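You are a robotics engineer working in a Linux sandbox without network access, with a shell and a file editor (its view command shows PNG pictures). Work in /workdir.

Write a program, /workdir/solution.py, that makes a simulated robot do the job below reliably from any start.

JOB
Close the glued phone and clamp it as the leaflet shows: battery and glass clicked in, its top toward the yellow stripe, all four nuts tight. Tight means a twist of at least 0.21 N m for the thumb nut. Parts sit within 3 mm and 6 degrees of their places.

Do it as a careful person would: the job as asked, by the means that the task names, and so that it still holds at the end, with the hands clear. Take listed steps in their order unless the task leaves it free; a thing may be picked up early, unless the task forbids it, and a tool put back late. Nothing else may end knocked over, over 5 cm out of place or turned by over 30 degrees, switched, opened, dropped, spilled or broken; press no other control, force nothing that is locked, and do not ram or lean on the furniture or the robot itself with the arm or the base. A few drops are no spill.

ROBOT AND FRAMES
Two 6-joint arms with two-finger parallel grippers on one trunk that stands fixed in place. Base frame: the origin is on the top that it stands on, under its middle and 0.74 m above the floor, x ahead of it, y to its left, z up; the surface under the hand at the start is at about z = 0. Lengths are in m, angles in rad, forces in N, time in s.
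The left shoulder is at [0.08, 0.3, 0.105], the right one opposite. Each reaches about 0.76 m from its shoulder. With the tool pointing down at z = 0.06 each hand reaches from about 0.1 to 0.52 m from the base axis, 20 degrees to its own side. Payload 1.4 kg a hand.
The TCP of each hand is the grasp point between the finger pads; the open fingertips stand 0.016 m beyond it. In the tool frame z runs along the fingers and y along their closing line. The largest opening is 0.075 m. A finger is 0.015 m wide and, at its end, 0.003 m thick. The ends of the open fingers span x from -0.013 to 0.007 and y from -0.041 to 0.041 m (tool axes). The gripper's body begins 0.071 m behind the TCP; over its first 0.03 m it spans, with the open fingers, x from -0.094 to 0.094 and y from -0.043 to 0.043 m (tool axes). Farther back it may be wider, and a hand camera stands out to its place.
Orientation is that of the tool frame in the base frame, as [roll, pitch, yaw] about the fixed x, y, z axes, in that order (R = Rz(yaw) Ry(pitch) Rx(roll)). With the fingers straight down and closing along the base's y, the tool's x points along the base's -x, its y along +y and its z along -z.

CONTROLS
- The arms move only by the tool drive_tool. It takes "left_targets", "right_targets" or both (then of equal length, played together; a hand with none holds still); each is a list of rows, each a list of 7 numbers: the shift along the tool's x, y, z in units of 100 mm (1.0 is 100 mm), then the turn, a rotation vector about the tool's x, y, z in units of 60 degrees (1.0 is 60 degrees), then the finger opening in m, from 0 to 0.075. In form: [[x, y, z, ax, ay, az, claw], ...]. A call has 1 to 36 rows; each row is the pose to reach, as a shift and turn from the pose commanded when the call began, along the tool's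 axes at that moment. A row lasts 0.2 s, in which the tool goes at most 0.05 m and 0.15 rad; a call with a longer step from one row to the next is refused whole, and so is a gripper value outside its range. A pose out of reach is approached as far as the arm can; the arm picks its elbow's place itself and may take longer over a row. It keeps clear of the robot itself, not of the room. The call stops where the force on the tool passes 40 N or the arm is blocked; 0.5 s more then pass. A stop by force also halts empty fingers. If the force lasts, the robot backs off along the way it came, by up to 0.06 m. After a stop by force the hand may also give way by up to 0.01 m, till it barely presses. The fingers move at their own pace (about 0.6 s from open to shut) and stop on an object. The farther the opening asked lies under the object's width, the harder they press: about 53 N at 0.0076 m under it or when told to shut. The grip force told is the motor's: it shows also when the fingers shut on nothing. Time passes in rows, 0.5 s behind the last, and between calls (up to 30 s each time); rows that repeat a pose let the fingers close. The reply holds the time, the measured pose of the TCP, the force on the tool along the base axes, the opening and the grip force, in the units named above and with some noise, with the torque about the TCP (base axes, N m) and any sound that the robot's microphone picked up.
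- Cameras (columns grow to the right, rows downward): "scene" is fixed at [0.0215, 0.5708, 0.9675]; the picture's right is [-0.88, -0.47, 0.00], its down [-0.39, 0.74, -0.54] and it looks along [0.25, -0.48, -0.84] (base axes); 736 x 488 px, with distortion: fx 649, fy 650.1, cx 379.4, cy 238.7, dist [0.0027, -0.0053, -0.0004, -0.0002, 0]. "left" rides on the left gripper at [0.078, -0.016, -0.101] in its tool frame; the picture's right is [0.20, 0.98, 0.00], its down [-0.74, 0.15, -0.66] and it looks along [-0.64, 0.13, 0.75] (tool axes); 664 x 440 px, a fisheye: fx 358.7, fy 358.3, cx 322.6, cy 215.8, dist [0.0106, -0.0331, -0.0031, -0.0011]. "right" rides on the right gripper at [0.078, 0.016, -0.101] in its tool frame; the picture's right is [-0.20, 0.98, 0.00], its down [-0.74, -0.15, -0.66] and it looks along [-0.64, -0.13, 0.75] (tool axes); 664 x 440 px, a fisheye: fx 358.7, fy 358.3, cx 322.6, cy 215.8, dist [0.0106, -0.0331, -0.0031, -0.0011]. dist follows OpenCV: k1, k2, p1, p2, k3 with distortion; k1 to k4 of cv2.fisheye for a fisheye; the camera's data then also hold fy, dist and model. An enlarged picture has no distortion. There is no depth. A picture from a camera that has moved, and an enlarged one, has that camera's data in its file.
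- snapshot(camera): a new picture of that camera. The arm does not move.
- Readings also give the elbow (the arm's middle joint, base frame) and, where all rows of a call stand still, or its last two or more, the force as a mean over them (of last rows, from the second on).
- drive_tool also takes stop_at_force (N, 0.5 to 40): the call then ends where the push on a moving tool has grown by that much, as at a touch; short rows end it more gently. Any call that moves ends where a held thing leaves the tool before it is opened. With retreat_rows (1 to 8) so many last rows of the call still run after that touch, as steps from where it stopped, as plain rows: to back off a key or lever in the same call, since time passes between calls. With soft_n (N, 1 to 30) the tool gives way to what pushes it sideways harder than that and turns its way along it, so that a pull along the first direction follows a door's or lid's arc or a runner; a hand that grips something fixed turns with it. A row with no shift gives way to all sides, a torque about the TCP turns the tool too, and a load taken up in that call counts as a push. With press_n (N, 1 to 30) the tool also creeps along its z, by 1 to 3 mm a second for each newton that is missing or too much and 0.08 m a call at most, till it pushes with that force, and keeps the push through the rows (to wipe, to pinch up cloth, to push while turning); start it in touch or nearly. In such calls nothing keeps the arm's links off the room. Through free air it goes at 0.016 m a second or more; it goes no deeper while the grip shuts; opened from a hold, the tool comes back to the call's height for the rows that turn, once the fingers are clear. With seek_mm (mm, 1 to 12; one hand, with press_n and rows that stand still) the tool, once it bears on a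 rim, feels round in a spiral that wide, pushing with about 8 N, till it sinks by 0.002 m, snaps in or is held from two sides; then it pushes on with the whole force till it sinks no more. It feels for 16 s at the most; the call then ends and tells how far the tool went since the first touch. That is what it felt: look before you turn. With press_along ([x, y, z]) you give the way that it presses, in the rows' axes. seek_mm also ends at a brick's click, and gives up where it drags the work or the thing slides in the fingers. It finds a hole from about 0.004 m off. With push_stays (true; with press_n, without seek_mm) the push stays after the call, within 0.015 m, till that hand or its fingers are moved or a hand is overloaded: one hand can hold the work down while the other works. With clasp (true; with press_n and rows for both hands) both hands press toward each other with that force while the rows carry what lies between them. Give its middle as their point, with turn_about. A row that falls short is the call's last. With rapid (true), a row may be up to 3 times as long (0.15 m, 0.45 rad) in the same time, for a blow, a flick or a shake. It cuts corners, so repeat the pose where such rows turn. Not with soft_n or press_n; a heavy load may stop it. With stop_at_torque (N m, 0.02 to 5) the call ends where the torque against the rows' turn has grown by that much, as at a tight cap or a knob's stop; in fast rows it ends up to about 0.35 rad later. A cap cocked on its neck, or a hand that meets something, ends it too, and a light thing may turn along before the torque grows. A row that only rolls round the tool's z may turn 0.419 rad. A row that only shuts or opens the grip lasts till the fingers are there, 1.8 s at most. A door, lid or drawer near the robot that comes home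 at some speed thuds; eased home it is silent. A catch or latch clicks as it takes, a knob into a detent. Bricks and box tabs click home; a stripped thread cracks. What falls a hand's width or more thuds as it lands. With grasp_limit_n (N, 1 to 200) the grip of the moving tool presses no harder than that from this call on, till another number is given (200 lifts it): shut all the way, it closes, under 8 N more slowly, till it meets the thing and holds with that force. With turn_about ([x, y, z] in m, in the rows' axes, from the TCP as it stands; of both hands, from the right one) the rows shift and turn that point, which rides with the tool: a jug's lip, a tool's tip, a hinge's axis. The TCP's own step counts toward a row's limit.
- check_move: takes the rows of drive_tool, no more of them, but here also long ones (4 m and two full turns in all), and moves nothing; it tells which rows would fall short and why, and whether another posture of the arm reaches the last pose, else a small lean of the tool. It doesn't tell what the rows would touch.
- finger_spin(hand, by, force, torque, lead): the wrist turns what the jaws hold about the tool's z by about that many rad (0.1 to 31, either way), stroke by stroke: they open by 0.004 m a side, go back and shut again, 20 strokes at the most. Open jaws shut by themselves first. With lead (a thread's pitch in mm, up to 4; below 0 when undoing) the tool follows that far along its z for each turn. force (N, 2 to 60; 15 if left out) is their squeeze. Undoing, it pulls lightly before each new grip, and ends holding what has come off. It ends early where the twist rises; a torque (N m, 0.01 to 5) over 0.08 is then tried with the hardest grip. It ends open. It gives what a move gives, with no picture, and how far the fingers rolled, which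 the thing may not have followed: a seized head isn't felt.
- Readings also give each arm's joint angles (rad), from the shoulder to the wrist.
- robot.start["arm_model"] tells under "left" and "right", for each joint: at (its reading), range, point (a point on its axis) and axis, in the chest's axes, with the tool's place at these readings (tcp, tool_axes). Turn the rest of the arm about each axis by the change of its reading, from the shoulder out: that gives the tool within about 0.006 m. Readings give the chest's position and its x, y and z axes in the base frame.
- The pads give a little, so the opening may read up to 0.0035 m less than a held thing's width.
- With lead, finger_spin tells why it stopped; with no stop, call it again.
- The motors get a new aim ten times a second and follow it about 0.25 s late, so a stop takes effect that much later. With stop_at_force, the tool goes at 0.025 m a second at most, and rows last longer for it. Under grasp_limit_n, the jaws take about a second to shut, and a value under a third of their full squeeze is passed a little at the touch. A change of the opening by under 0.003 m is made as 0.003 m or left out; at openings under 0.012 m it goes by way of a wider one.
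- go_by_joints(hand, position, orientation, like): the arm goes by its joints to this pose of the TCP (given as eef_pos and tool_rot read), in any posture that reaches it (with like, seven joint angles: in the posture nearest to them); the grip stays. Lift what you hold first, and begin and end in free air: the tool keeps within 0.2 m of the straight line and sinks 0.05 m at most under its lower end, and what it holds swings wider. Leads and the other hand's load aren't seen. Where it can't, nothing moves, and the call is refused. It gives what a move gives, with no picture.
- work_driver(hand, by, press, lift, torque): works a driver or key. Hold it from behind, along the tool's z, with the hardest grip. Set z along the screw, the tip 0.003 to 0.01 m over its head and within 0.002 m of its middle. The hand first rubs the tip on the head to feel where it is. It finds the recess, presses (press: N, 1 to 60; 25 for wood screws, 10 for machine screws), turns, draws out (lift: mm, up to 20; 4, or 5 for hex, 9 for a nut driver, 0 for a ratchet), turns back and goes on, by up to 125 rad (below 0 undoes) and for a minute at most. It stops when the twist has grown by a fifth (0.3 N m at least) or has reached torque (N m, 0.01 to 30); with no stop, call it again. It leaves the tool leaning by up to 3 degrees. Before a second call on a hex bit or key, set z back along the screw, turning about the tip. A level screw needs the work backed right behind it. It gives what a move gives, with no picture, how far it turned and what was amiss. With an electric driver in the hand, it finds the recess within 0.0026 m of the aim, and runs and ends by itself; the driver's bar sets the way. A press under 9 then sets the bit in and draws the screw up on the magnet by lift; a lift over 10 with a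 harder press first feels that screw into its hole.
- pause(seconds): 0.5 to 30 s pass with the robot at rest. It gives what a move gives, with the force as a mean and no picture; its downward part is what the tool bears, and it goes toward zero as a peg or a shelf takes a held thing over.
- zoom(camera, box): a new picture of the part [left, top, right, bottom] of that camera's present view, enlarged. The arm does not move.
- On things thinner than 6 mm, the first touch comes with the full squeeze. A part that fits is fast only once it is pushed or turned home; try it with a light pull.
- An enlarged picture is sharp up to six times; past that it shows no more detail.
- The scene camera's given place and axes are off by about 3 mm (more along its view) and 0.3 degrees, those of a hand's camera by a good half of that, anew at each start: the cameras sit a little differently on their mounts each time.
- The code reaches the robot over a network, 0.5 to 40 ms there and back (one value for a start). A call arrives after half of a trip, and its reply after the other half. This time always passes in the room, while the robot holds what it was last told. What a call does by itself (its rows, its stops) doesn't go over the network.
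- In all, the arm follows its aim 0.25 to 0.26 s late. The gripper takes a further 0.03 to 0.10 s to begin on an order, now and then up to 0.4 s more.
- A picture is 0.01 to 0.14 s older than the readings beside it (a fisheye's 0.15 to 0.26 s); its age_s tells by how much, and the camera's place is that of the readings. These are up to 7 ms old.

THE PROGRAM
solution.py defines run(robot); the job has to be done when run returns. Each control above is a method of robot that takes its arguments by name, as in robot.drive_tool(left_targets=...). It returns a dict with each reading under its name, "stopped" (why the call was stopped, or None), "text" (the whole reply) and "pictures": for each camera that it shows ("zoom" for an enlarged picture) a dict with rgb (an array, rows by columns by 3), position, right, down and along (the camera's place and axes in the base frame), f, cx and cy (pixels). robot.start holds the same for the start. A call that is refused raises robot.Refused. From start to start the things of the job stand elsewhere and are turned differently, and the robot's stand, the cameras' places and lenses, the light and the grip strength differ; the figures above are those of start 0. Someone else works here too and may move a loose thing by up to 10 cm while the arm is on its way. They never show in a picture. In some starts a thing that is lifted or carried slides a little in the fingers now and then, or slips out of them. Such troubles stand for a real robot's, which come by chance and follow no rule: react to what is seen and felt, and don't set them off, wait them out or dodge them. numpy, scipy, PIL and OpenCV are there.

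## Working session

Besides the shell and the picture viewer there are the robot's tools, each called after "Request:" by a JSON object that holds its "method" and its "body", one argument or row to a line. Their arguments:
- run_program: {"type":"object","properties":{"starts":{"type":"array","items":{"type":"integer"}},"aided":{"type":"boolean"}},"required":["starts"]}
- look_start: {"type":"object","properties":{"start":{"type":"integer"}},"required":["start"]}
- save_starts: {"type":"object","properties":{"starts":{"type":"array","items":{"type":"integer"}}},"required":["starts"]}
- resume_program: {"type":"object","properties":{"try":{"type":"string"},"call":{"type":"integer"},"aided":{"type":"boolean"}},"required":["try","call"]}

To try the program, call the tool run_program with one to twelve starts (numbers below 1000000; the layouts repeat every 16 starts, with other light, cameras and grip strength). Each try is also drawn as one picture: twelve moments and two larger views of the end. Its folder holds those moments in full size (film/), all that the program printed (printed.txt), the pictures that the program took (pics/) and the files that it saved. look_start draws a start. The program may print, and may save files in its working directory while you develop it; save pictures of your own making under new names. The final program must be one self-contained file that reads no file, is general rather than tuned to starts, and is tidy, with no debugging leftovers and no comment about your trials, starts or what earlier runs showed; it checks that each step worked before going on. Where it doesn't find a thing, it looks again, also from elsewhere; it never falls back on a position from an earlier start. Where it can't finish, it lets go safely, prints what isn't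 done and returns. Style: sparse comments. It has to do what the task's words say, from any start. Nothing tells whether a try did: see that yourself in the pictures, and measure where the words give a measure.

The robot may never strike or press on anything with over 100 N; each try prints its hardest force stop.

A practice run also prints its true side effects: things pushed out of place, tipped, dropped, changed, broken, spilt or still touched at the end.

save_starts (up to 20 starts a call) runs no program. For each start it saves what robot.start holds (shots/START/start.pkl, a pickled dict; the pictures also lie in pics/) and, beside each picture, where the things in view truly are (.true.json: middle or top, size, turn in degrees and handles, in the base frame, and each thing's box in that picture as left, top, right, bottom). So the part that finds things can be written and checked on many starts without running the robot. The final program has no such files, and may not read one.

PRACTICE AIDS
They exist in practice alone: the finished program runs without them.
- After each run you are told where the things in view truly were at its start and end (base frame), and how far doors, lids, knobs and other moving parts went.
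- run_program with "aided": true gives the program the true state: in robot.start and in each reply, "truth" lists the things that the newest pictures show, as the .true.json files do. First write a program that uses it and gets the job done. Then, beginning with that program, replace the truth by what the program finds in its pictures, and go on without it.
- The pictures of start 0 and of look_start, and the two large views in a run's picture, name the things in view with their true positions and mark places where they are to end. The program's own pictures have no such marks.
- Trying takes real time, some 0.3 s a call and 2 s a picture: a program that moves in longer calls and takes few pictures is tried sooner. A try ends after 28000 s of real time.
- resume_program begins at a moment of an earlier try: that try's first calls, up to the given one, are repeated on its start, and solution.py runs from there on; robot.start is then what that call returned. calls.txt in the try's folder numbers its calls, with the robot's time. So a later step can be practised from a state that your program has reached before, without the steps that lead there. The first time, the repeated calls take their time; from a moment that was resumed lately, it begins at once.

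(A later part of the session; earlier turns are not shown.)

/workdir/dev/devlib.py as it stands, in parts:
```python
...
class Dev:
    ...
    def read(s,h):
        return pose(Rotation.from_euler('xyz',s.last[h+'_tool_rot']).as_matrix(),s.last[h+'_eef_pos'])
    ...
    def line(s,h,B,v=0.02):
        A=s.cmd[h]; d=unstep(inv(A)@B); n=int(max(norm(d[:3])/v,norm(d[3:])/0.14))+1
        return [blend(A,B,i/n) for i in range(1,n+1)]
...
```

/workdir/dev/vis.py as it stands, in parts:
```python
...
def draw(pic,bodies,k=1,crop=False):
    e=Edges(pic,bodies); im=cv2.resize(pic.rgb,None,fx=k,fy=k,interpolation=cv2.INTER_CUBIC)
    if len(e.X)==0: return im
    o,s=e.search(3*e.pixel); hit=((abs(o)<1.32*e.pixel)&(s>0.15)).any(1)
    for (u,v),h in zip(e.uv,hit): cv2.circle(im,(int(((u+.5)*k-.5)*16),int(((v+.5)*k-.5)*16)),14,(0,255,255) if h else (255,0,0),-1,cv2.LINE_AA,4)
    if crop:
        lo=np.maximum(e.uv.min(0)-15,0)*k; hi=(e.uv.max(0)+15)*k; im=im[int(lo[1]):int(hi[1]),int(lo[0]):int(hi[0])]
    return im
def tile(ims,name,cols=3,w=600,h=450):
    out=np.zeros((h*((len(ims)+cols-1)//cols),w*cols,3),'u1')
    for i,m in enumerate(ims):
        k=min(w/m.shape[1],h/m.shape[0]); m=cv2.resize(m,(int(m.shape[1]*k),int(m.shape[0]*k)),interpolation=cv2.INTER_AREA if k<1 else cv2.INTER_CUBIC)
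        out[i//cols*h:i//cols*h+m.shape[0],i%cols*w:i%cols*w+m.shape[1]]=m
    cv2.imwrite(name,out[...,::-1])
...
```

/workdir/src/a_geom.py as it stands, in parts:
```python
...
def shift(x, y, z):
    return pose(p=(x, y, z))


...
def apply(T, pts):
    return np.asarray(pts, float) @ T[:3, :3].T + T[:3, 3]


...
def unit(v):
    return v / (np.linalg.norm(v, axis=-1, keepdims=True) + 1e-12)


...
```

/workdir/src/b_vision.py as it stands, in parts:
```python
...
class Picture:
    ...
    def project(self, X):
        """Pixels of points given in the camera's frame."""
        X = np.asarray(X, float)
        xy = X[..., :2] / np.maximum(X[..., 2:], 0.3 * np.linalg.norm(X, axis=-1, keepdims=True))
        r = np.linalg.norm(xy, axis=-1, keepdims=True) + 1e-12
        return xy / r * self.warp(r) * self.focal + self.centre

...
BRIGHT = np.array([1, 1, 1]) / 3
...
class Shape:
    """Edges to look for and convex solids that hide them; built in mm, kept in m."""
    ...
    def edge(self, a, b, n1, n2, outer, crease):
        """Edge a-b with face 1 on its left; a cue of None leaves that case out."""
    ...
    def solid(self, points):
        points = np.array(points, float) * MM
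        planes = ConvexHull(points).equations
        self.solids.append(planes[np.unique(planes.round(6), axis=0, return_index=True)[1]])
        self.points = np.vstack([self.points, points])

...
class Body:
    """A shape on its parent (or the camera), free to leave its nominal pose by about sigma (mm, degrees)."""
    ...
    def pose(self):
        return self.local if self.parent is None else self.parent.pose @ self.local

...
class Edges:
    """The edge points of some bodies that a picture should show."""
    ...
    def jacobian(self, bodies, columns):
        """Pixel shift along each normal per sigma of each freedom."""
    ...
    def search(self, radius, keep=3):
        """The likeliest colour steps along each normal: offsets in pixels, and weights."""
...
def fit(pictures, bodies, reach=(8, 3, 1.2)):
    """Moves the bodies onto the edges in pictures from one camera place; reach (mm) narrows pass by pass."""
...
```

Request:
{"method": "run_program", "body": {
  "starts": [0,3,13],
  "aided": true
}}

```text
start 0: the program ran to its end; ended at 85 s after 69 calls; force stops 0; side effects: none; picture: runs/008_start0/film.png
truly, at the start (base frame, m): clamp base middle [0.376, 0.03, 0.03], turned -90.0 degrees; end cradle middle [0.496, 0.082, 0.011], turned 13.0 degrees; end cradle middle [0.222, 0.094, 0.011], turned -105.0 degrees; stop sleeve middle [0.36, 0.38, 0.014], turned 50.0 degrees; stop sleeve middle [0.472, 0.464, 0.014], turned 61.0 degrees; stop sleeve middle [0.255, -0.178, 0.014], turned -89.0 degrees; stop sleeve middle [0.178, -0.176, 0.014], turned 157.0 degrees; clamp bar middle [0.601, 0.401, 0.005], turned -67.0 degrees; clamp bar middle [0.368, -0.428, 0.005], turned -69.0 degrees; glued phone middle [0.408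, 0.26, 0.016], turned -88.0 degrees; pressure pad middle [0.516, -0.329, 0.013], turned -178.0 degrees; thumb nut middle [0.201, 0.297, 0.008], turned 78.0 degrees; thumb nut middle [0.152, -0.008, 0.008], turned 117.0 degrees; thumb nut middle [0.484, -0.071, 0.008], turned -132.0 degrees; thumb nut middle [0.259, -0.104, 0.008], turned -29.0 degrees; slim battery pack middle [0.396, -0.199, 0.014], turned -92.0 degrees
truly, at the end (base frame, m): clamp base middle [0.376, 0.03, 0.03], turned -90.0 degrees; end cradle middle [0.496, 0.082, 0.011], turned 13.0 degrees; end cradle middle [0.222, 0.094, 0.011], turned -105.0 degrees; stop sleeve middle [0.36, 0.38, 0.014], turned 50.0 degrees; stop sleeve middle [0.472, 0.464, 0.014], turned 61.0 degrees; stop sleeve middle [0.255, -0.178, 0.014], turned -89.0 degrees; stop sleeve middle [0.178, -0.176, 0.014], turned 157.0 degrees; clamp bar middle [0.601, 0.401, 0.005], turned -67.0 degrees; clamp bar middle [0.368, -0.428, 0.005], turned -69.0 degrees; glued phone middle [0.408, 0.26, 0.016], turned -88.0 degrees; pressure pad middle [0.516, -0.329, 0.013], turned -178.0 degrees; thumb nut middle [0.201, 0.297, 0.008], turned 78.0 degrees; thumb nut middle [0.152, -0.008, 0.008], turned 117.0 degrees; thumb nut middle [0.484, -0.071, 0.008], turned -132.0 degrees; thumb nut middle [0.259, -0.104, 0.008], turned -29.0 degrees; slim battery pack middle [0.396, -0.199, 0.014], turned -92.0 degrees
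-1.6 19.7] [-0.02, -0.34, 1.09] [0.03, 0.03, -0.01]
z 13 [ 1.1 -1.8 18.7] [0.06, -0.42, 4.13] [0.04, 0.01, 0.04]
z 10 [ 1.1 -2.  18.5] [0.5, -0.43, 5.66] [0.01, -0.01, 0.02]
z 7 [ 0.9 -2.1 18.3] [1.02, -1.65, 8.81] [-0.01, 0.01, 0.01]
z 4 [ 1.1 -1.8 18.4] [0.19, -1.07, 10.11] [-0.02, 0.01, 0.0]
z 1 [ 0.6 -2.  18.3] [1.18, -1.57, 12.49] [0.01, 0.0, 0.03]
z -2 [ 1.1 -1.7 18.1] [0.62, -1.88, 14.24] [-0.01, -0.03, 0.01]
z -5 [ 0.8 -1.9 18. ] [1.05, -1.83, 16.02] [0.0, 0.02, 0.0]
z -2 [ 0.7 -2.  18.1] [0.51, -1.53, 13.69] [-0.02, -0.04, 0.0]
z 2 [ 1.  -1.8 18.3] [0.6, -1.24, 10.77] [0.02, -0.02, 0.01]
z 6 [ 0.7 -2.  18.5] [-0.23, 0.12, 8.66] [-0.03, -0.03, 0.0]
z 10 [ 0.8 -1.9 18.7] [0.15, -0.3, 6.24] [-0.02, -0.02, 0.01]
z 14 [ 1.2 -1.6 18.8] [-0.67, 0.87, 2.99] [-0.04, -0.07, -0.03]
z 18 [ 0.5 -1.2 19. ] [-0.6, 0.85, -0.06] [-0.05, -0.05, 0.0]
z 22 [-0.7  0.9 20.7] [-0.2, 1.0, -0.4] [-0.03, -0.01, 0.01]
z 26 [-1.   1.3 23.5] [-0.33, 0.81, -1.06] [-0.02, -0.01, 0.02]
STOP stopped in row 10 (right hand): the force on the tool changed by as much as was asked; the commanded pose now lies on the row's line, as far along as the tool got
{'stop_at_force': 3} 71.2 [ 0.4 -1.2 19.5] [1.8, 0.0, 0.1]
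STOP stopped in row 12 (right hand): the force on the tool changed by as much as was asked; the commanded pose now lies on the row's line, as far along as the tool got
{'stop_at_force': 8} 74.9 [-1.3  2.9 19.1] [-0.9, 1.0, 1.0]
5 77.8 [-0.7  2.6 18.5] [-0.09, 0.14, 5.22]
001, 1.0]]
15 80.8 [-0.9  2.4 17.8] [0.69, -1.15, 14.1]
01, 0.0003, 1.0]]
25 83.7 [-1.1  2.6 16.7] [0.7, -1.32, 23.25]
02, 0.0005, 1.0]]
t: 83.7
left_eef_pos: [0.2297, 0.2991, 0.1497]
left_tool_rot: [-3.138, 0.003, 3.134]
left_wrist_force: [1.3, 0.3, -0.2]
left_mean force: [-0.13, -0.19, -0.05]
left_wrist_torque: [0.0, 0.0, 0.03]
left_opening: 0.0749
left_finger_force: 0.1
left_joint angles: [0.003, -0.222, 0.0, 1.923, 1.436, 1.567, -0.003]
left_elbow: [0.0219, 0.3, 0.3631]
right_eef_pos: [0.1989, -0.5474, 0.0167]
right_tool_rot: [-3.14, -0.003, 2.08]
right_wrist_force: [0.9, -1.3, 25.0]
right_mean force: [0.7, -1.32, 23.25]
right_wrist_torque: [0.01, -0.03, 0.0]
right_opening: 0.0
right_finger_force: 35.4
right_joint angles: [-1.059, 0.297, 0.0, 1.925, 0.923, 1.573, 0.002]
right_elbow: [0.108, -0.385, 0.358]
right joints allow a turn about the tool's z of: [2.094, -2.094]
chest position: [-0.0001, 0.0, 0.1051]
chest axes: [[1.0, 0.0, 0.0002], [0.0, 1.0, -0.0005], [-0.0002, 0.0005, 1.0]]
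[  0.3   0.1 -39.3]

start 3: the program ran to its end; ended at 87 s after 69 calls; force stops 0; side effects: none; picture: runs/008_start3/film.png
truly, at the start (base frame, m): clamp base middle [0.409, 0.011, 0.03], turned 7.0 degrees; end cradle middle [0.203, 0.437, 0.011], turned -5.0 degrees; end cradle middle [0.253, 0.177, 0.011], turned 122.0 degrees; stop sleeve middle [0.365, 0.43, 0.014], turned 147.0 degrees; stop sleeve middle [0.456, 0.427, 0.014], turned -115.0 degrees; stop sleeve middle [0.292, -0.407, 0.014], turned 81.0 degrees; stop sleeve middle [0.226, -0.308, 0.014], turned 48.0 degrees; clamp bar middle [0.297, 0.558, 0.005], turned 155.0 degrees; clamp bar middle [0.167, -0.179, 0.005], turned -41.0 degrees; glued phone middle [0.384, 0.262, 0.016], turned -92.0 degrees; pressure pad middle [0.429, -0.412, 0.013], turned -113.0 degrees; thumb nut middle [0.264, -0.081, 0.008], turned -87.0 degrees; thumb nut middle [0.433, 0.127, 0.008], turned 129.0 degrees; thumb nut middle [0.201, 0.099, 0.008], turned 176.0 degrees; thumb nut middle [0.279, -0.331, 0.008], turned 35.0 degrees; slim battery pack middle [0.4, -0.234, 0.014], turned -81.0 degrees
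truly, at the end (base frame, m): clamp base middle [0.409, 0.011, 0.03], turned 7.0 degrees; end cradle middle [0.203, 0.437, 0.011], turned -5.0 degrees; end cradle middle [0.253, 0.177, 0.011], turned 122.0 degrees; stop sleeve middle [0.365, 0.43, 0.014], turned 147.0 degrees; stop sleeve middle [0.456, 0.427, 0.014], turned -115.0 degrees; stop sleeve middle [0.292, -0.407, 0.014], turned 81.0 degrees; stop sleeve middle [0.226, -0.308, 0.014], turned 48.0 degrees; clamp bar middle [0.297, 0.558, 0.005], turned 155.0 degrees; clamp bar middle [0.167, -0.179, 0.005], turned -41.0 degrees; glued phone middle [0.384, 0.262, 0.016], turned -92.0 degrees; pressure pad middle [0.429, -0.412, 0.013], turned -113.0 degrees; thumb nut middle [0.264, -0.081, 0.008], turned -87.0 degrees; thumb nut middle [0.433, 0.127, 0.008], turned 129.0 degrees; thumb nut middle [0.201, 0.099, 0.008], turned 176.0 degrees; thumb nut middle [0.279, -0.331, 0.008], turned 35.0 degrees; slim battery pack middle [0.4, -0.234, 0.014], turned -81.0 degrees
.4 19.8] [0.01, -0.03, 0.67] [0.0, -0.01, -0.01]
z 13 [ 0.7 -0.7 16.7] [0.67, -0.44, 1.36] [0.01, 0.02, 0.0]
z 10 [ 0.5 -1.1 16.5] [0.39, 0.08, 3.57] [0.0, -0.01, -0.01]
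z 7 [ 0.8 -0.9 16.3] [0.38, -0.92, 6.36] [0.0, 0.04, 0.03]
z 4 [ 1.  -1.  16.2] [0.54, -1.19, 8.66] [0.02, 0.02, 0.03]
z 1 [ 1.  -1.  16.1] [0.75, -1.59, 10.44] [0.04, -0.02, 0.0]
z -2 [ 1.  -1.  15.9] [1.13, -2.06, 12.91] [0.03, 0.03, 0.01]
z -5 [ 1.4 -0.8 15.7] [0.73, -2.51, 15.49] [0.04, 0.0, 0.03]
z -2 [ 1.2 -0.8 15.9] [0.94, -2.28, 11.53] [0.11, 0.07, 0.01]
z 2 [ 1.3 -0.7 16.1] [0.28, -0.82, 10.05] [0.09, 0.01, -0.01]
z 6 [ 1.3 -0.7 16.3] [-0.02, 0.02, 6.44] [0.04, 0.0, 0.03]
z 10 [ 0.9 -0.8 16.6] [-0.02, 0.58, 3.73] [-0.01, -0.02, -0.02]
z 14 [ 0.8 -0.3 16.9] [-0.3, 0.75, 0.75] [-0.05, 0.01, 0.0]
z 18 [-0.5  1.4 17.6] [-0.7, 1.61, -0.89] [0.01, -0.03, -0.03]
z 22 [-0.6  1.4 20.7] [-0.44, 0.84, -0.89] [-0.05, 0.0, 0.0]
z 26 [-0.9  2.2 23.2] [-0.4, 0.67, -0.98] [0.0, -0.02, 0.03]
STOP stopped in row 10 (right hand): the force on the tool changed by as much as was asked; the commanded pose now lies on the row's line, as far along as the tool got
{'stop_at_force': 3} 73.2 [ 0.4 -0.7 16.9] [0.2, -0.2, 0.2]
STOP stopped in row 13 (right hand): the force on the tool changed by as much as was asked; the commanded pose now lies on the row's line, as far along as the tool got
{'stop_at_force': 8} 77.1 [-1.   1.8 17. ] [0.8, -0.3, 0.5]
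5 80.0 [-1.2  1.5 16.3] [0.31, 0.29, 5.15]
001, 1.0]]
15 83.0 [-1.3  1.4 15.7] [0.71, -0.7, 14.08]
01, 0.0003, 1.0]]
25 85.9 [-1.2  1.4 14.6] [0.56, -0.34, 22.99]
02, 0.0005, 1.0]]
t: 85.9
left_eef_pos: [0.2297, 0.2985, 0.1482]
left_tool_rot: [-3.136, 0.004, 3.128]
left_wrist_force: [-0.5, 0.2, 0.2]
left_mean force: [-0.23, -0.04, 0.14]
left_wrist_torque: [-0.02, -0.02, 0.01]
left_opening: 0.0751
left_finger_force: 0.1
left_joint angles: [0.005, -0.222, 0.0, 1.929, 1.431, 1.566, -0.009]
left_elbow: [0.0219, 0.3002, 0.363]
right_eef_pos: [0.1988, -0.5486, 0.0146]
right_tool_rot: [3.141, -0.002, 2.082]
right_wrist_force: [0.2, -0.9, 24.7]
right_mean force: [0.56, -0.34, 22.99]
right_wrist_torque: [-0.08, -0.06, -0.03]
right_opening: 0.0
right_finger_force: 37.9
right_joint angles: [-1.061, 0.3, 0.0, 1.927, 0.915, 1.571, -0.002]
right_elbow: [0.1081, -0.386, 0.3571]
right joints allow a turn about the tool's z of: [2.094, -2.094]
chest position: [0.0001, 0.0001, 0.105]
chest axes: [[1.0, 0.0, 0.0002], [0.0, 1.0, -0.0005], [-0.0002, 0.0005, 1.0]]
[ -1.5   2.6 -40.2]

start 13: the program ran to its end; ended at 85 s after 69 calls; force stops 0; side effects: none; picture: runs/008_start13/film.png
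truly, at the start (base frame, m): clamp base middle [0.328, 0.017, 0.03], turned 19.0 degrees; end cradle middle [0.165, 0.409, 0.011], turned 81.0 degrees; end cradle middle [0.149, -0.315, 0.011], turned 170.0 degrees; stop sleeve middle [0.168, -0.086, 0.014], turned -51.0 degrees; stop sleeve middle [0.491, 0.015, 0.014], turned -7.0 degrees; stop sleeve middle [0.474, -0.043, 0.014], turned 40.0 degrees; stop sleeve middle [0.116, -0.113, 0.014], turned 161.0 degrees; clamp bar middle [0.434, 0.376, 0.005], turned -97.0 degrees; clamp bar middle [0.371, -0.441, 0.005], turned 85.0 degrees; glued phone middle [0.388, 0.25, 0.016], turned -99.0 degrees; pressure pad middle [0.474, -0.405, 0.013], turned -20.0 degrees; thumb nut middle [0.223, 0.276, 0.008], turned 0.0 degrees; thumb nut middle [0.312, 0.471, 0.008], turned 54.0 degrees; thumb nut middle [0.31, -0.341, 0.008], turned -149.0 degrees; thumb nut middle [0.233, -0.163, 0.008], turned -155.0 degrees; slim battery pack middle [0.377, -0.197, 0.014], turned -87.0 degrees
truly, at the end (base frame, m): clamp base middle [0.328, 0.017, 0.03], turned 19.0 degrees; end cradle middle [0.165, 0.409, 0.011], turned 81.0 degrees; end cradle middle [0.149, -0.315, 0.011], turned 170.0 degrees; stop sleeve middle [0.168, -0.086, 0.014], turned -51.0 degrees; stop sleeve middle [0.491, 0.015, 0.014], turned -7.0 degrees; stop sleeve middle [0.474, -0.043, 0.014], turned 40.0 degrees; stop sleeve middle [0.116, -0.113, 0.014], turned 161.0 degrees; clamp bar middle [0.434, 0.376, 0.005], turned -97.0 degrees; clamp bar middle [0.371, -0.441, 0.005], turned 85.0 degrees; glued phone middle [0.388, 0.25, 0.016], turned -99.0 degrees; pressure pad middle [0.474, -0.405, 0.013], turned -20.0 degrees; thumb nut middle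 [0.223, 0.276, 0.008], turned 0.0 degrees; thumb nut middle [0.31, -0.341, 0.008], turned -149.0 degrees; thumb nut middle [0.233, -0.163, 0.008], turned -155.0 degrees; slim battery pack middle [0.377, -0.197, 0.014], turned -87.0 degrees; front glass middle [0.483, 0.235, 0.014], turned -99.0 degrees
.02]
z 16 [ 0.2 -1.2 20. ] [-0.34, 0.16, 0.4] [0.03, 0.03, -0.02]
z 13 [ 0.1 -1.8 18. ] [0.39, -0.15, 2.53] [0.01, 0.02, 0.01]
z 10 [ 0.3 -1.8 17.9] [0.26, -1.27, 4.98] [0.05, 0.0, 0.01]
z 7 [ 0.5 -1.7 17.7] [0.3, -1.2, 6.46] [0.07, 0.02, 0.02]
z 4 [ 0.3 -1.8 17.6] [0.93, -1.69, 9.64] [0.09, 0.07, 0.02]
z 1 [ 0.1 -1.9 17.5] [0.73, -1.41, 11.08] [0.12, 0.04, -0.02]
z -2 [ 0.2 -1.9 17.4] [0.72, -1.81, 13.74] [0.11, 0.02, 0.04]
z -5 [ 0.  -2.  17.3] [0.66, -1.73, 15.58] [0.14, 0.03, 0.01]
z -2 [-0.1 -2.1 17.4] [0.61, -1.88, 13.34] [0.11, 0.03, 0.01]
z 2 [-0.2 -2.1 17.6] [0.55, -0.52, 10.61] [0.05, 0.05, -0.02]
z 6 [ 0.1 -1.9 17.7] [0.2, -0.82, 8.75] [0.03, 0.03, -0.01]
z 10 [ 0.  -1.9 17.9] [0.43, -0.22, 5.7] [0.03, 0.0, 0.0]
z 14 [-0.1 -1.8 18. ] [-0.33, 0.52, 2.42] [0.0, 0.0, 0.02]
z 18 [-0.2 -0.3 18.5] [-0.81, 1.24, -0.21] [-0.01, -0.03, 0.01]
z 22 [-1.4  1.2 20.2] [-0.68, 1.3, -0.97] [0.01, -0.01, 0.05]
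z 26 [-1.4  1.2 23.2] [-0.09, 0.39, -1.02] [-0.05, 0.02, 0.01]
STOP stopped in row 10 (right hand): the force on the tool changed by as much as was asked; the commanded pose now lies on the row's line, as far along as the tool got
{'stop_at_force': 3} 71.2 [ 0.3 -1.  18.8] [0.6, -1.7, 1.1]
STOP stopped in row 12 (right hand): the force on the tool changed by as much as was asked; the commanded pose now lies on the row's line, as far along as the tool got
{'stop_at_force': 8} 74.8 [-0.9  0.8 18.2] [1.4, -2.1, 2.0]
5 77.7 [-0.7  0.8 17.8] [0.36, -1.1, 5.58]
001, 1.0]]
15 80.6 [-0.8  0.9 17.5] [0.4, -1.63, 13.87]
01, 0.0003, 1.0]]
25 83.6 [-1.   0.9 16.6] [0.54, -1.5, 23.14]
02, 0.0005, 1.0]]
t: 83.6
left_eef_pos: [0.2288, 0.2998, 0.1502]
left_tool_rot: [-3.14, 0.007, 3.14]
left_wrist_force: [-0.7, 0.1, 0.4]
left_mean force: [-0.09, -0.08, 0.05]
left_wrist_torque: [-0.02, -0.01, 0.01]
left_opening: 0.0749
left_finger_force: 0.1
left_joint angles: [0.0, -0.227, 0.0, 1.925, 1.438, 1.569, -0.002]
left_elbow: [0.021, 0.3, 0.362]
right_eef_pos: [0.199, -0.5491, 0.0166]
right_tool_rot: [-3.14, 0.005, 2.08]
right_wrist_force: [-0.6, -1.4, 24.6]
right_mean force: [0.54, -1.5, 23.14]
right_wrist_torque: [0.2, 0.09, 0.01]
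right_opening: 0.0
right_finger_force: 39.4
right_joint angles: [-1.061, 0.295, 0.0, 1.927, 0.916, 1.573, 0.0]
right_elbow: [0.1069, -0.3841, 0.358]
right joints allow a turn about the tool's z of: [2.094, -2.094]
chest position: [-0.0001, 0.0001, 0.105]
chest axes: [[1.0, 0.0, 0.0002], [0.0, 1.0, -0.0005], [-0.0002, 0.0005, 1.0]]
[ -1.8   2.2 -39.8]
```

```bash
cd /workdir && cat > dev/t11.py <<'EOF'
exec(open('/workdir/dev/vis.py').read())
ims=[];f=[]
st,log=pickle.load(open(f'runs/008_start13/log.pkl','rb'))
for l in log:
    if l.get('what') in('side','fingers'):
        p=list(l['r']['pictures'].values())[0]; g=np.clip(255*(p['rgb']/255.)**0.6,0,255).astype('u1'); (ims if l['what']=='side' else f).append(g)
tile([ims[i][::-1,::-1] for i in(0,2,4)]+[f[0],f[2],f[4]],'pics/a.png',3,664,560)
EOF
python3 dev/t11.py
```

```text
(no output)
```

View /workdir/pics/a.png

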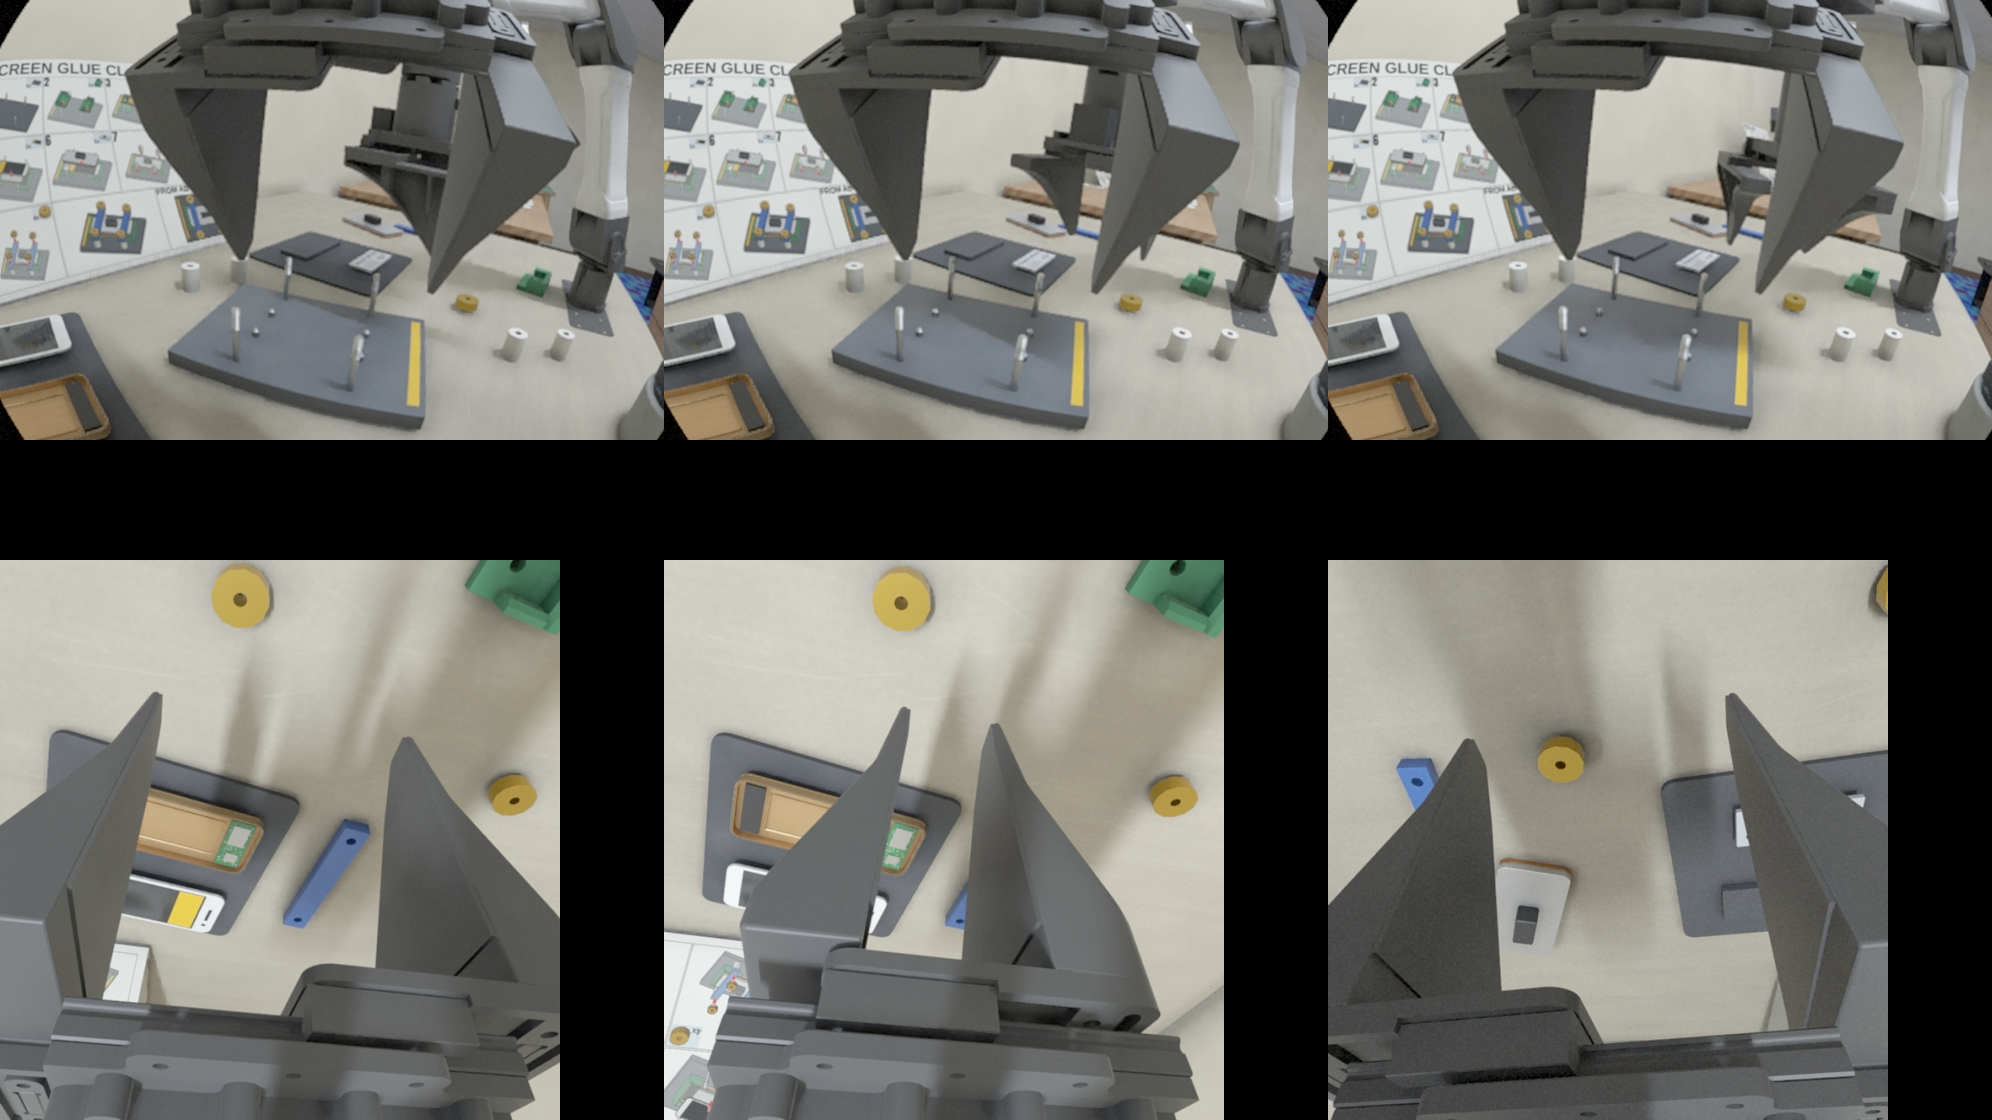

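```bash
cd /workdir && cat > dev/t11.py <<'EOF'
exec(open('/workdir/dev/vis.py').read())
ims=[]
for s in(0,3):
  st,log=pickle.load(open(f'runs/008_start{s}/log.pkl','rb'))
  L=[l for l in log if l.get('what')=='side']
  for l in (L[0],L[1],L[3]):
    pic=Picture(l['r']['pictures']['left']); S=l['state']; T=pose(Rotation.from_euler('xyz',S['right_tool_rot']).as_matrix(),S['right_eef_pos']); C=inv(pic.pose)@T
    # rectified view of the plane through the tool
    side=l is not L[3]; y=S['right_opening']/2*np.sign((inv(T)@pic.pose)[1,3])
    a,z=np.meshgrid(np.arange(-130,120,.4),np.arange(-170,40,.4))
    P=np.stack([a,0*a+y/MM,z],-1)*MM if side else np.stack([0*a,a,z],-1)*MM
    uv=pic.project(apply(C,P)).astype('f4'); g=np.clip(255*(pic.rgb/255.)**0.5,0,255).astype('u1'); im=cv2.remap(g,uv,None,cv2.INTER_CUBIC)
    for v in range(-120,120,20): cv2.line(im,(int((v+130)/.4),0),(int((v+130)/.4),600),(255,0,0) if v else (0,0,255),1); cv2.putText(im,str(v),(int((v+130)/.4),12),0,.4,(0,0,255))
    for v in range(-160,40,20): cv2.line(im,(0,int((v+170)/.4)),(700,int((v+170)/.4)),(255,0,0) if v else (0,0,255),1); cv2.putText(im,str(v),(0,int((v+170)/.4)),0,.4,(0,0,255))
    ims.append(im)
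tile(ims,'pics/a.png',3,625,525)
EOF
python3 dev/t11.py
```

```text
(no output)
```

View /workdir/pics/a.png

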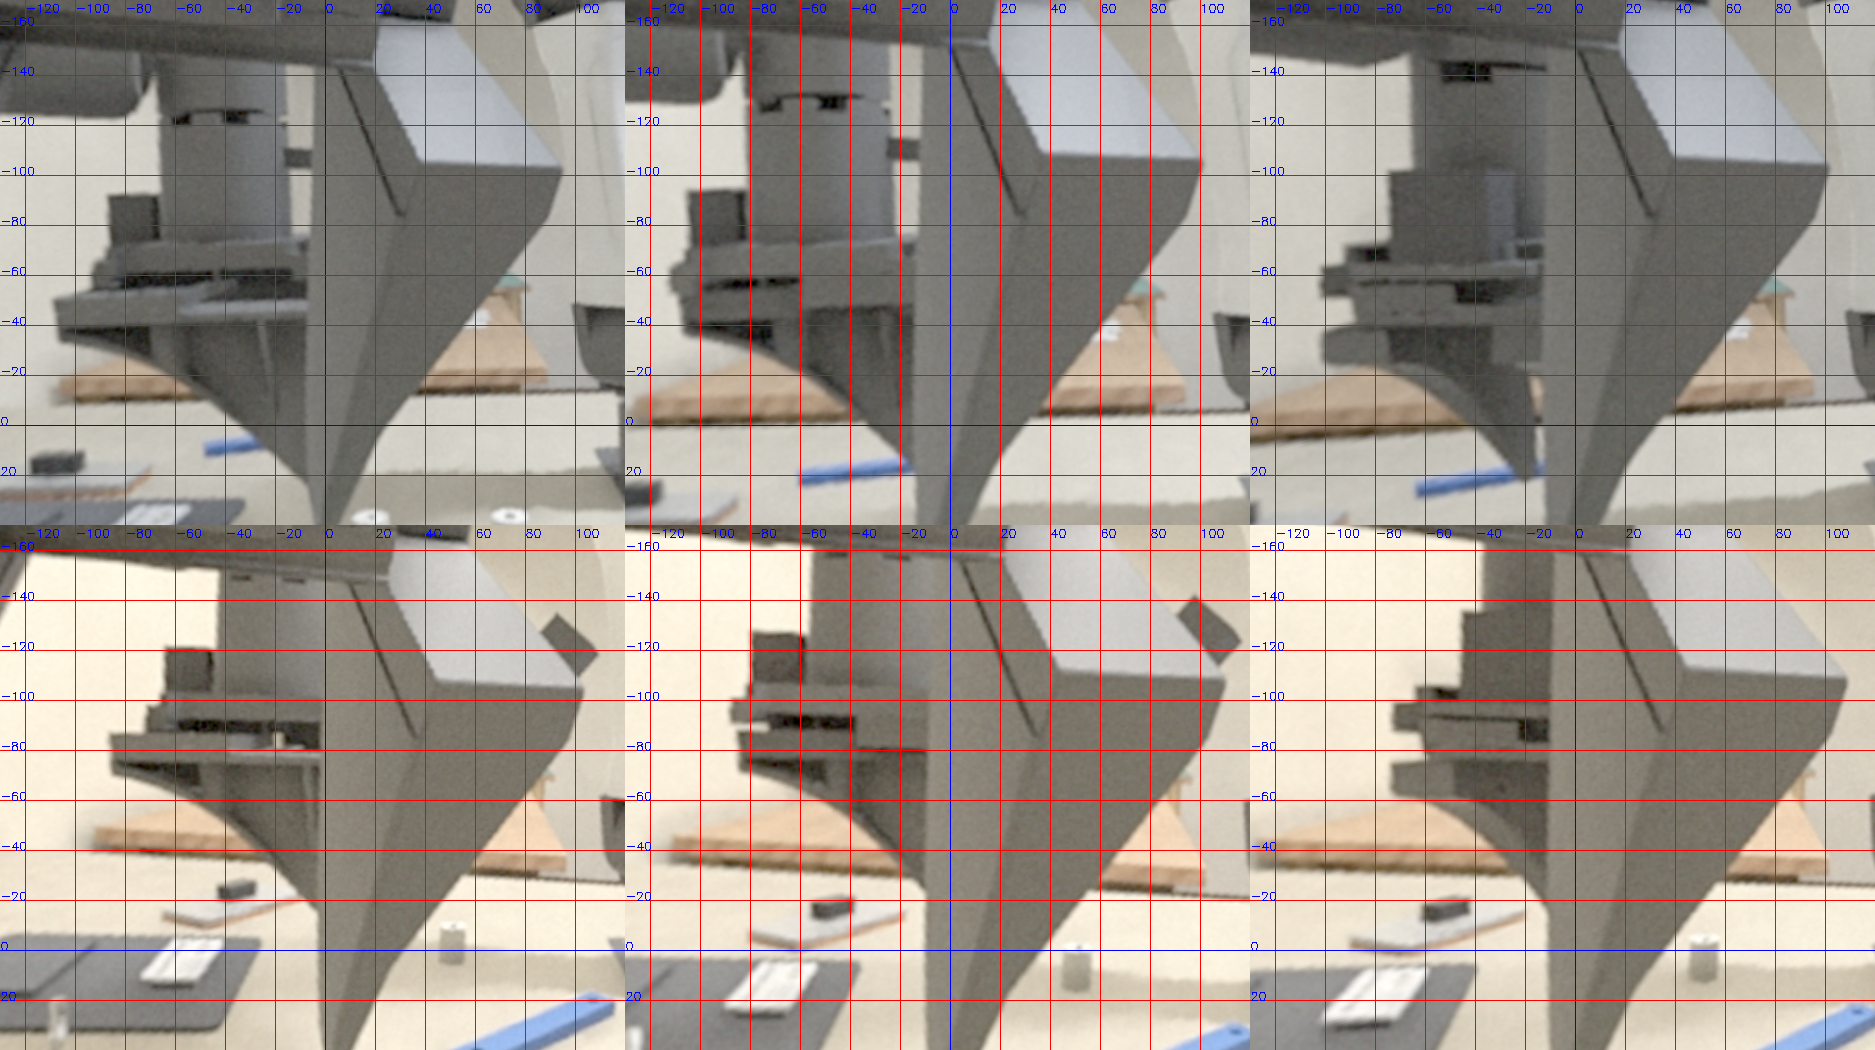

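```bash
cd /workdir && cat > dev/t11.py <<'EOF'
exec(open('/workdir/dev/vis.py').read())
ims=[]
for s in(0,13,3):
  st,log=pickle.load(open(f'runs/008_start{s}/log.pkl','rb'))
  L=[l for l in log if l.get('what')=='fingers']
  for l,h,g in ((L[0],'left',1),(L[4],'right',-1)):
    pic=Picture(l['r']['pictures']['zoom']); S=l['state']; T=pose(Rotation.from_euler('xyz',S[h+'_tool_rot']).as_matrix(),S[h+'_eef_pos']); C=inv(pic.pose)@T
    k=.16; a,z=np.meshgrid(np.arange(-60,30,k),np.arange(-65,25,k))
    P=np.stack([a,0*a+g*37.5,z],-1)*MM
    uv=pic.project(apply(C,P)).astype('f4'); im=cv2.remap(np.clip(255*(pic.rgb/255.)**0.5,0,255).astype('u1'),uv,None,cv2.INTER_CUBIC)
    for v in range(-60,30,10): cv2.line(im,(int((v+60)/k),0),(int((v+60)/k),600),(255,0,0) if v else (0,0,255),1); cv2.putText(im,str(v),(int((v+60)/k),12),0,.4,(0,0,255))
    for v in range(-60,30,10): cv2.line(im,(0,int((v+65)/k)),(700,int((v+65)/k)),(255,0,0) if v else (0,0,255),1); cv2.putText(im,str(v),(0,int((v+65)/k)),0,.4,(0,0,255))
    ims.append(im)
tile(ims,'pics/a.png',3,563,563)
EOF
python3 dev/t11.py
```

```text
(no output)
```

View /workdir/pics/a.png

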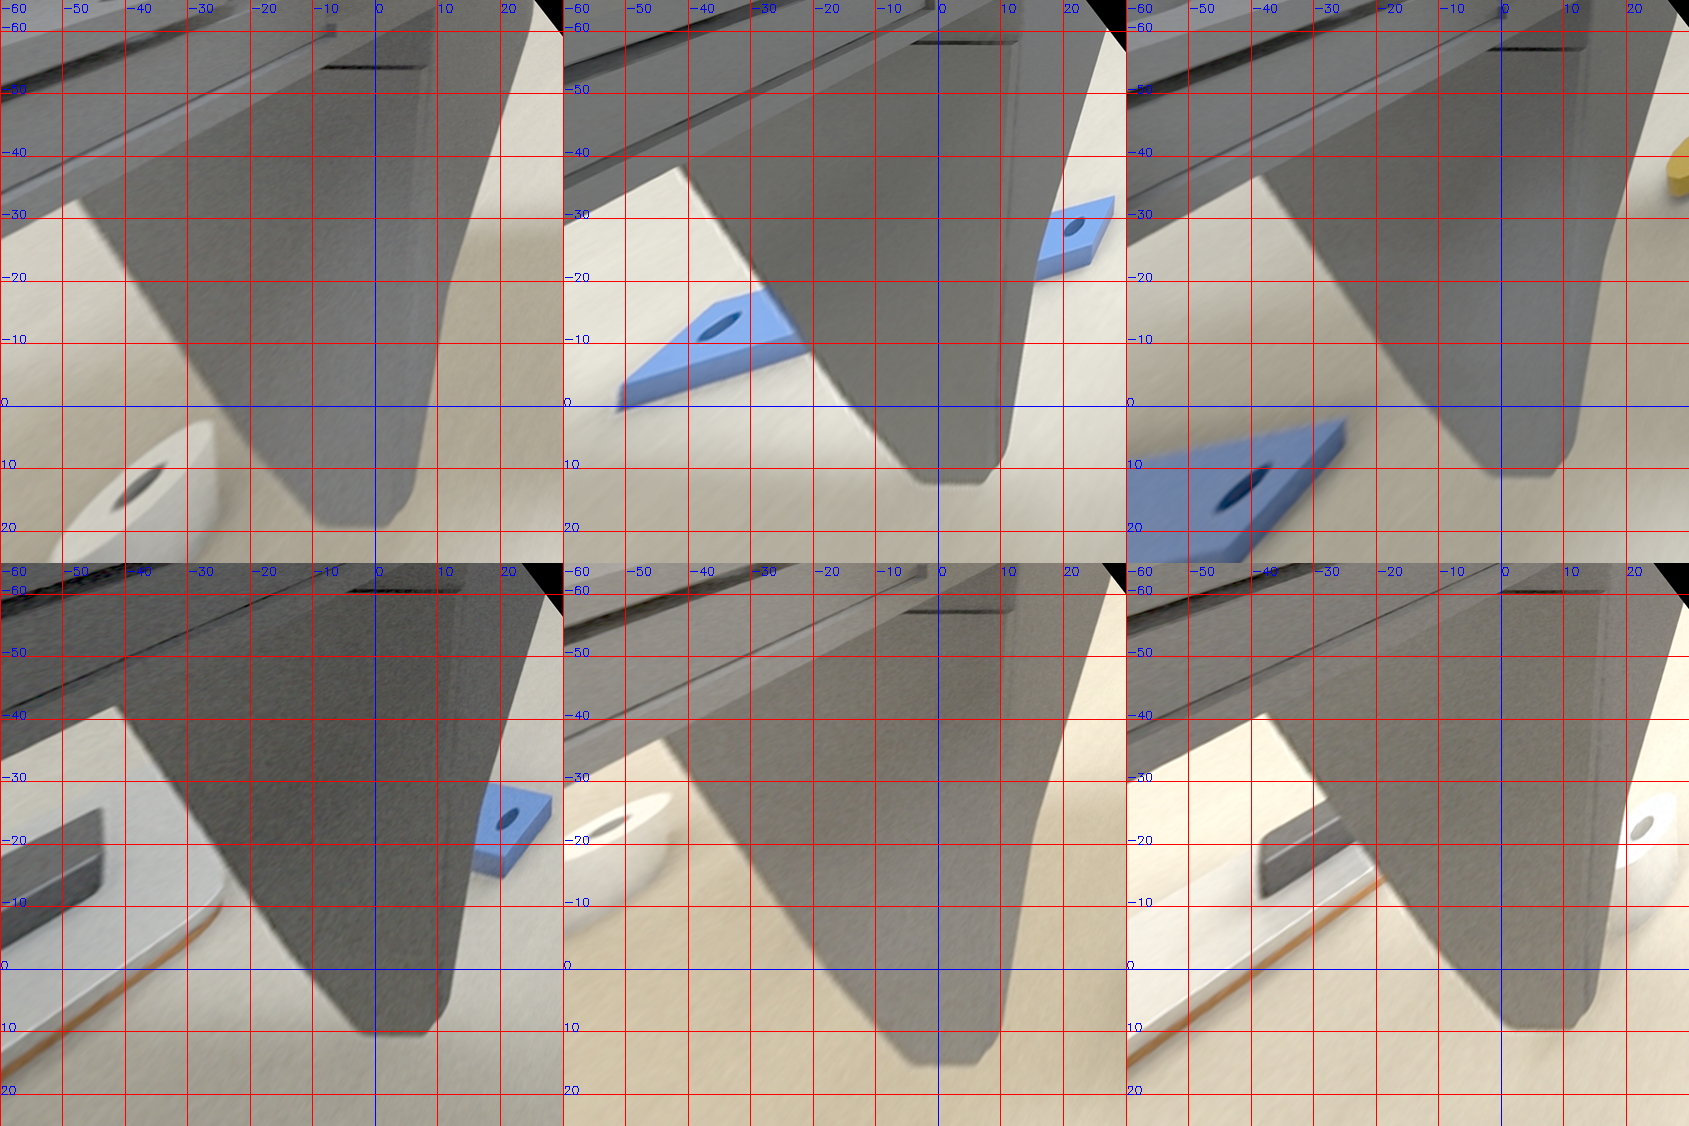

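```bash
cd /workdir && cat > dev/t12.py <<'EOF'
exec(open('/workdir/dev/vis.py').read())
np.set_printoptions(precision=2,suppress=True,linewidth=200)
def mk(p,g):
    s=Shape(1.5,0.02); X,Y,Z=np.eye(3); m=np.array([1,g,1])
    def e(a,b,n1,n2):
        a,b=(a,b)[::g]; s.edge(m*a,m*b,m*unit(np.array(n1,float)),m*unit(np.array(n2,float)),-BRIGHT,None)
    zt=p['zt']
    e([p['xb']-2*p['sb'],0,zt-2],[p['xb']-44*p['sb'],0,zt-44],-Y,[-1,0,.77])
    e([4,0,zt],[-4,0,zt],-Y,Z)
    e([7.5,p['t0'],10],[8.6,p['t1'],-17],[0,1,.2],X)
    e([8.8,p['t2'],-23],[9.7,p['t3'],-45],[0,1,.5],X)
    e([p['xf2'],0,-40],[p['xf'],0,10],-Y,X)
    s.solid([[x,g*y,z] for x,y,z in[(6,0,zt-.5),(6,2,zt-.5),(-5,0,zt-.5),(-5,2,zt-.5),(8.6,0,-20),(8.6,7,-20),(-32,0,-20),(-32,7,-20)]])
    return s
P=dict(zt=15.,xb=-5.5,sb=.77,t0=3.,t1=8.,t2=10.,t3=21.,xf=7.,xf2=9.)
V=[]
for s in(0,3,13):
    st,log=pickle.load(open(f'runs/008_start{s}/log.pkl','rb')); L=[l for l in log if l.get('what')=='fingers']
    for h,ls in(('left',L[:4]),('right',L[4:])): V.append([(Picture(l['r']['pictures']['zoom']),l['state'],h) for l in ls])
for s in range(16):
    st=pickle.load(open(f'shots/{s}/start.pkl','rb'))
    for h in('left','right'): V.append([(Picture(st['pictures'][h]),{k:v for k,v in st.items() if k!='pictures'},h)])
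keys=list(P); D=[np.zeros(6) for _ in V]; SG=[1.8,1.8,1.8,.18,.18,.18]
def bodies(pic,S,h,d,F):
    T=pose(Rotation.from_euler('xyz',S[h+'_tool_rot']).as_matrix(),S[h+'_eef_pos'])
    m=Body(None,np.eye(4),SG); m.delta=d.copy()
    return [m]+[Body(F[g],inv(pic.pose)@T@shift(0,g*S[h+'_opening']/2,0),parent=m) for g in(1,-1)]
for it in range(10):
    F={g:mk(P,g) for g in(1,-1)}; F2=[{g:mk({**P,k:P[k]+1e-3},g) for g in(1,-1)} for k in keys]
    A=np.eye(len(keys))*0.3; bb=np.zeros(len(keys)); back=[]; sup=[]
    for i,views in enumerate(V):
        if it in(0,3): B=bodies(*views[0],D[i]*0,F); fit([views[0][0]],B,(6,3,1.5)); D[i]=B[0].delta
        Jp,Js,R,W=[],[],[],[]
        for pic,S,h in views:
            B=bodies(pic,S,h,D[i],F); e=Edges(pic,B); o,sc=e.search(10*e.pixel); sp=(4 if it<3 else 2 if it<6 else 0.8)*e.pixel
            w=sc*np.exp(-.5*(o/sp)**2); r=(w*o).sum(1)/(w.sum(1)+1e-9); W.append(w.sum(1)/(w.sum(1)+.15)/e.pixel**2*e.weight); R.append(r)
            J=np.zeros((len(r),len(keys)))
            for n,g in((1,1),(2,-1)):
                T=B[n].pose; m=e.owner==n; f0=F[g].edges[:,0]; idx=np.argmin(((e.X[m][:,None]-apply(T,f0)[None])**2).sum(2),1)
                for k,f in enumerate(F2): J[m,k]=(e.gain[m]*((f[g].edges[:,0]-f0)[idx]@T[:3,:3].T)).sum(1)/1e-3 if len(f[g].edges)==len(f0) else 0
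            Js.append(J); Jp.append(e.jacobian(B,[np.arange(6),np.arange(0),np.arange(0)]))
        Jp,Js,r,w=map(np.concatenate,(Jp,Js,R,W)); sg=B[0].sigma; sup.append((w*e.pixel**2>.3).mean())
        Hpp=Jp.T@(Jp*w[:,None])+np.eye(6); Hps=Jp.T@(Js*w[:,None]); K=np.linalg.solve(Hpp,Hps); gp=Jp.T@(w*r)-D[i]/sg
        A+=Js.T@(Js*w[:,None])-Hps.T@K; bb+=Js.T@(w*r)-K.T@gp; back.append((np.linalg.solve(Hpp,gp),K))
    d=np.linalg.solve(A,bb)
    for k,v in zip(keys,d): P[k]+=v
    for i,(a,K) in enumerate(back): D[i]=D[i]+(a-K@d)*sg
print({k:round(float(v),2) for k,v in P.items()}); print(np.array(sup)); M=np.array(D)/sg*SG; print(M[:6]); print(M.mean(0),M.std(0))
tile([draw(V[i][k][0],bodies(*V[i][k],D[i],F),2,True) for i,k in((0,0),(1,2),(3,3),(8,0),(11,0),(20,0))],'pics/a.png')
EOF
python3 dev/t12.py
```

```text
{'zt': 15.36, 'xb': -4.77, 'sb': 0.71, 't0': 3.82, 't1': 8.3, 't2': 11.32, 't3': 19.6, 'xf': 10.04, 'xf2': -14.92}
[0.8  0.82 0.79 0.8  0.79 0.82 0.82 0.79 1.   0.96 0.92 0.9  0.81 0.89 0.99 0.99 0.96 0.9  0.76 0.84 0.92 0.9  0.78 0.95 0.99 0.87 0.84 0.84 0.97 0.97 0.99 0.92 0.8  0.88 0.88 0.92 0.86 0.95]
[[-2.92  0.99  4.84 -0.28  0.51 -0.23]
 [-0.87  1.24  1.42 -0.18 -0.03 -0.29]
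 [-0.25  0.71  0.71 -0.11 -0.03  0.21]
 [-2.37  0.01 -2.57 -0.07  0.1  -0.32]
 [ 1.35  1.22  4.78 -0.02  0.35 -0.16]
 [-0.42  2.23 -1.77 -0.16 -0.14  0.07]]
[-0.51  1.19  0.96  0.03 -0.03 -0.07] [1.2  0.85 2.04 0.1  0.13 0.17]
```

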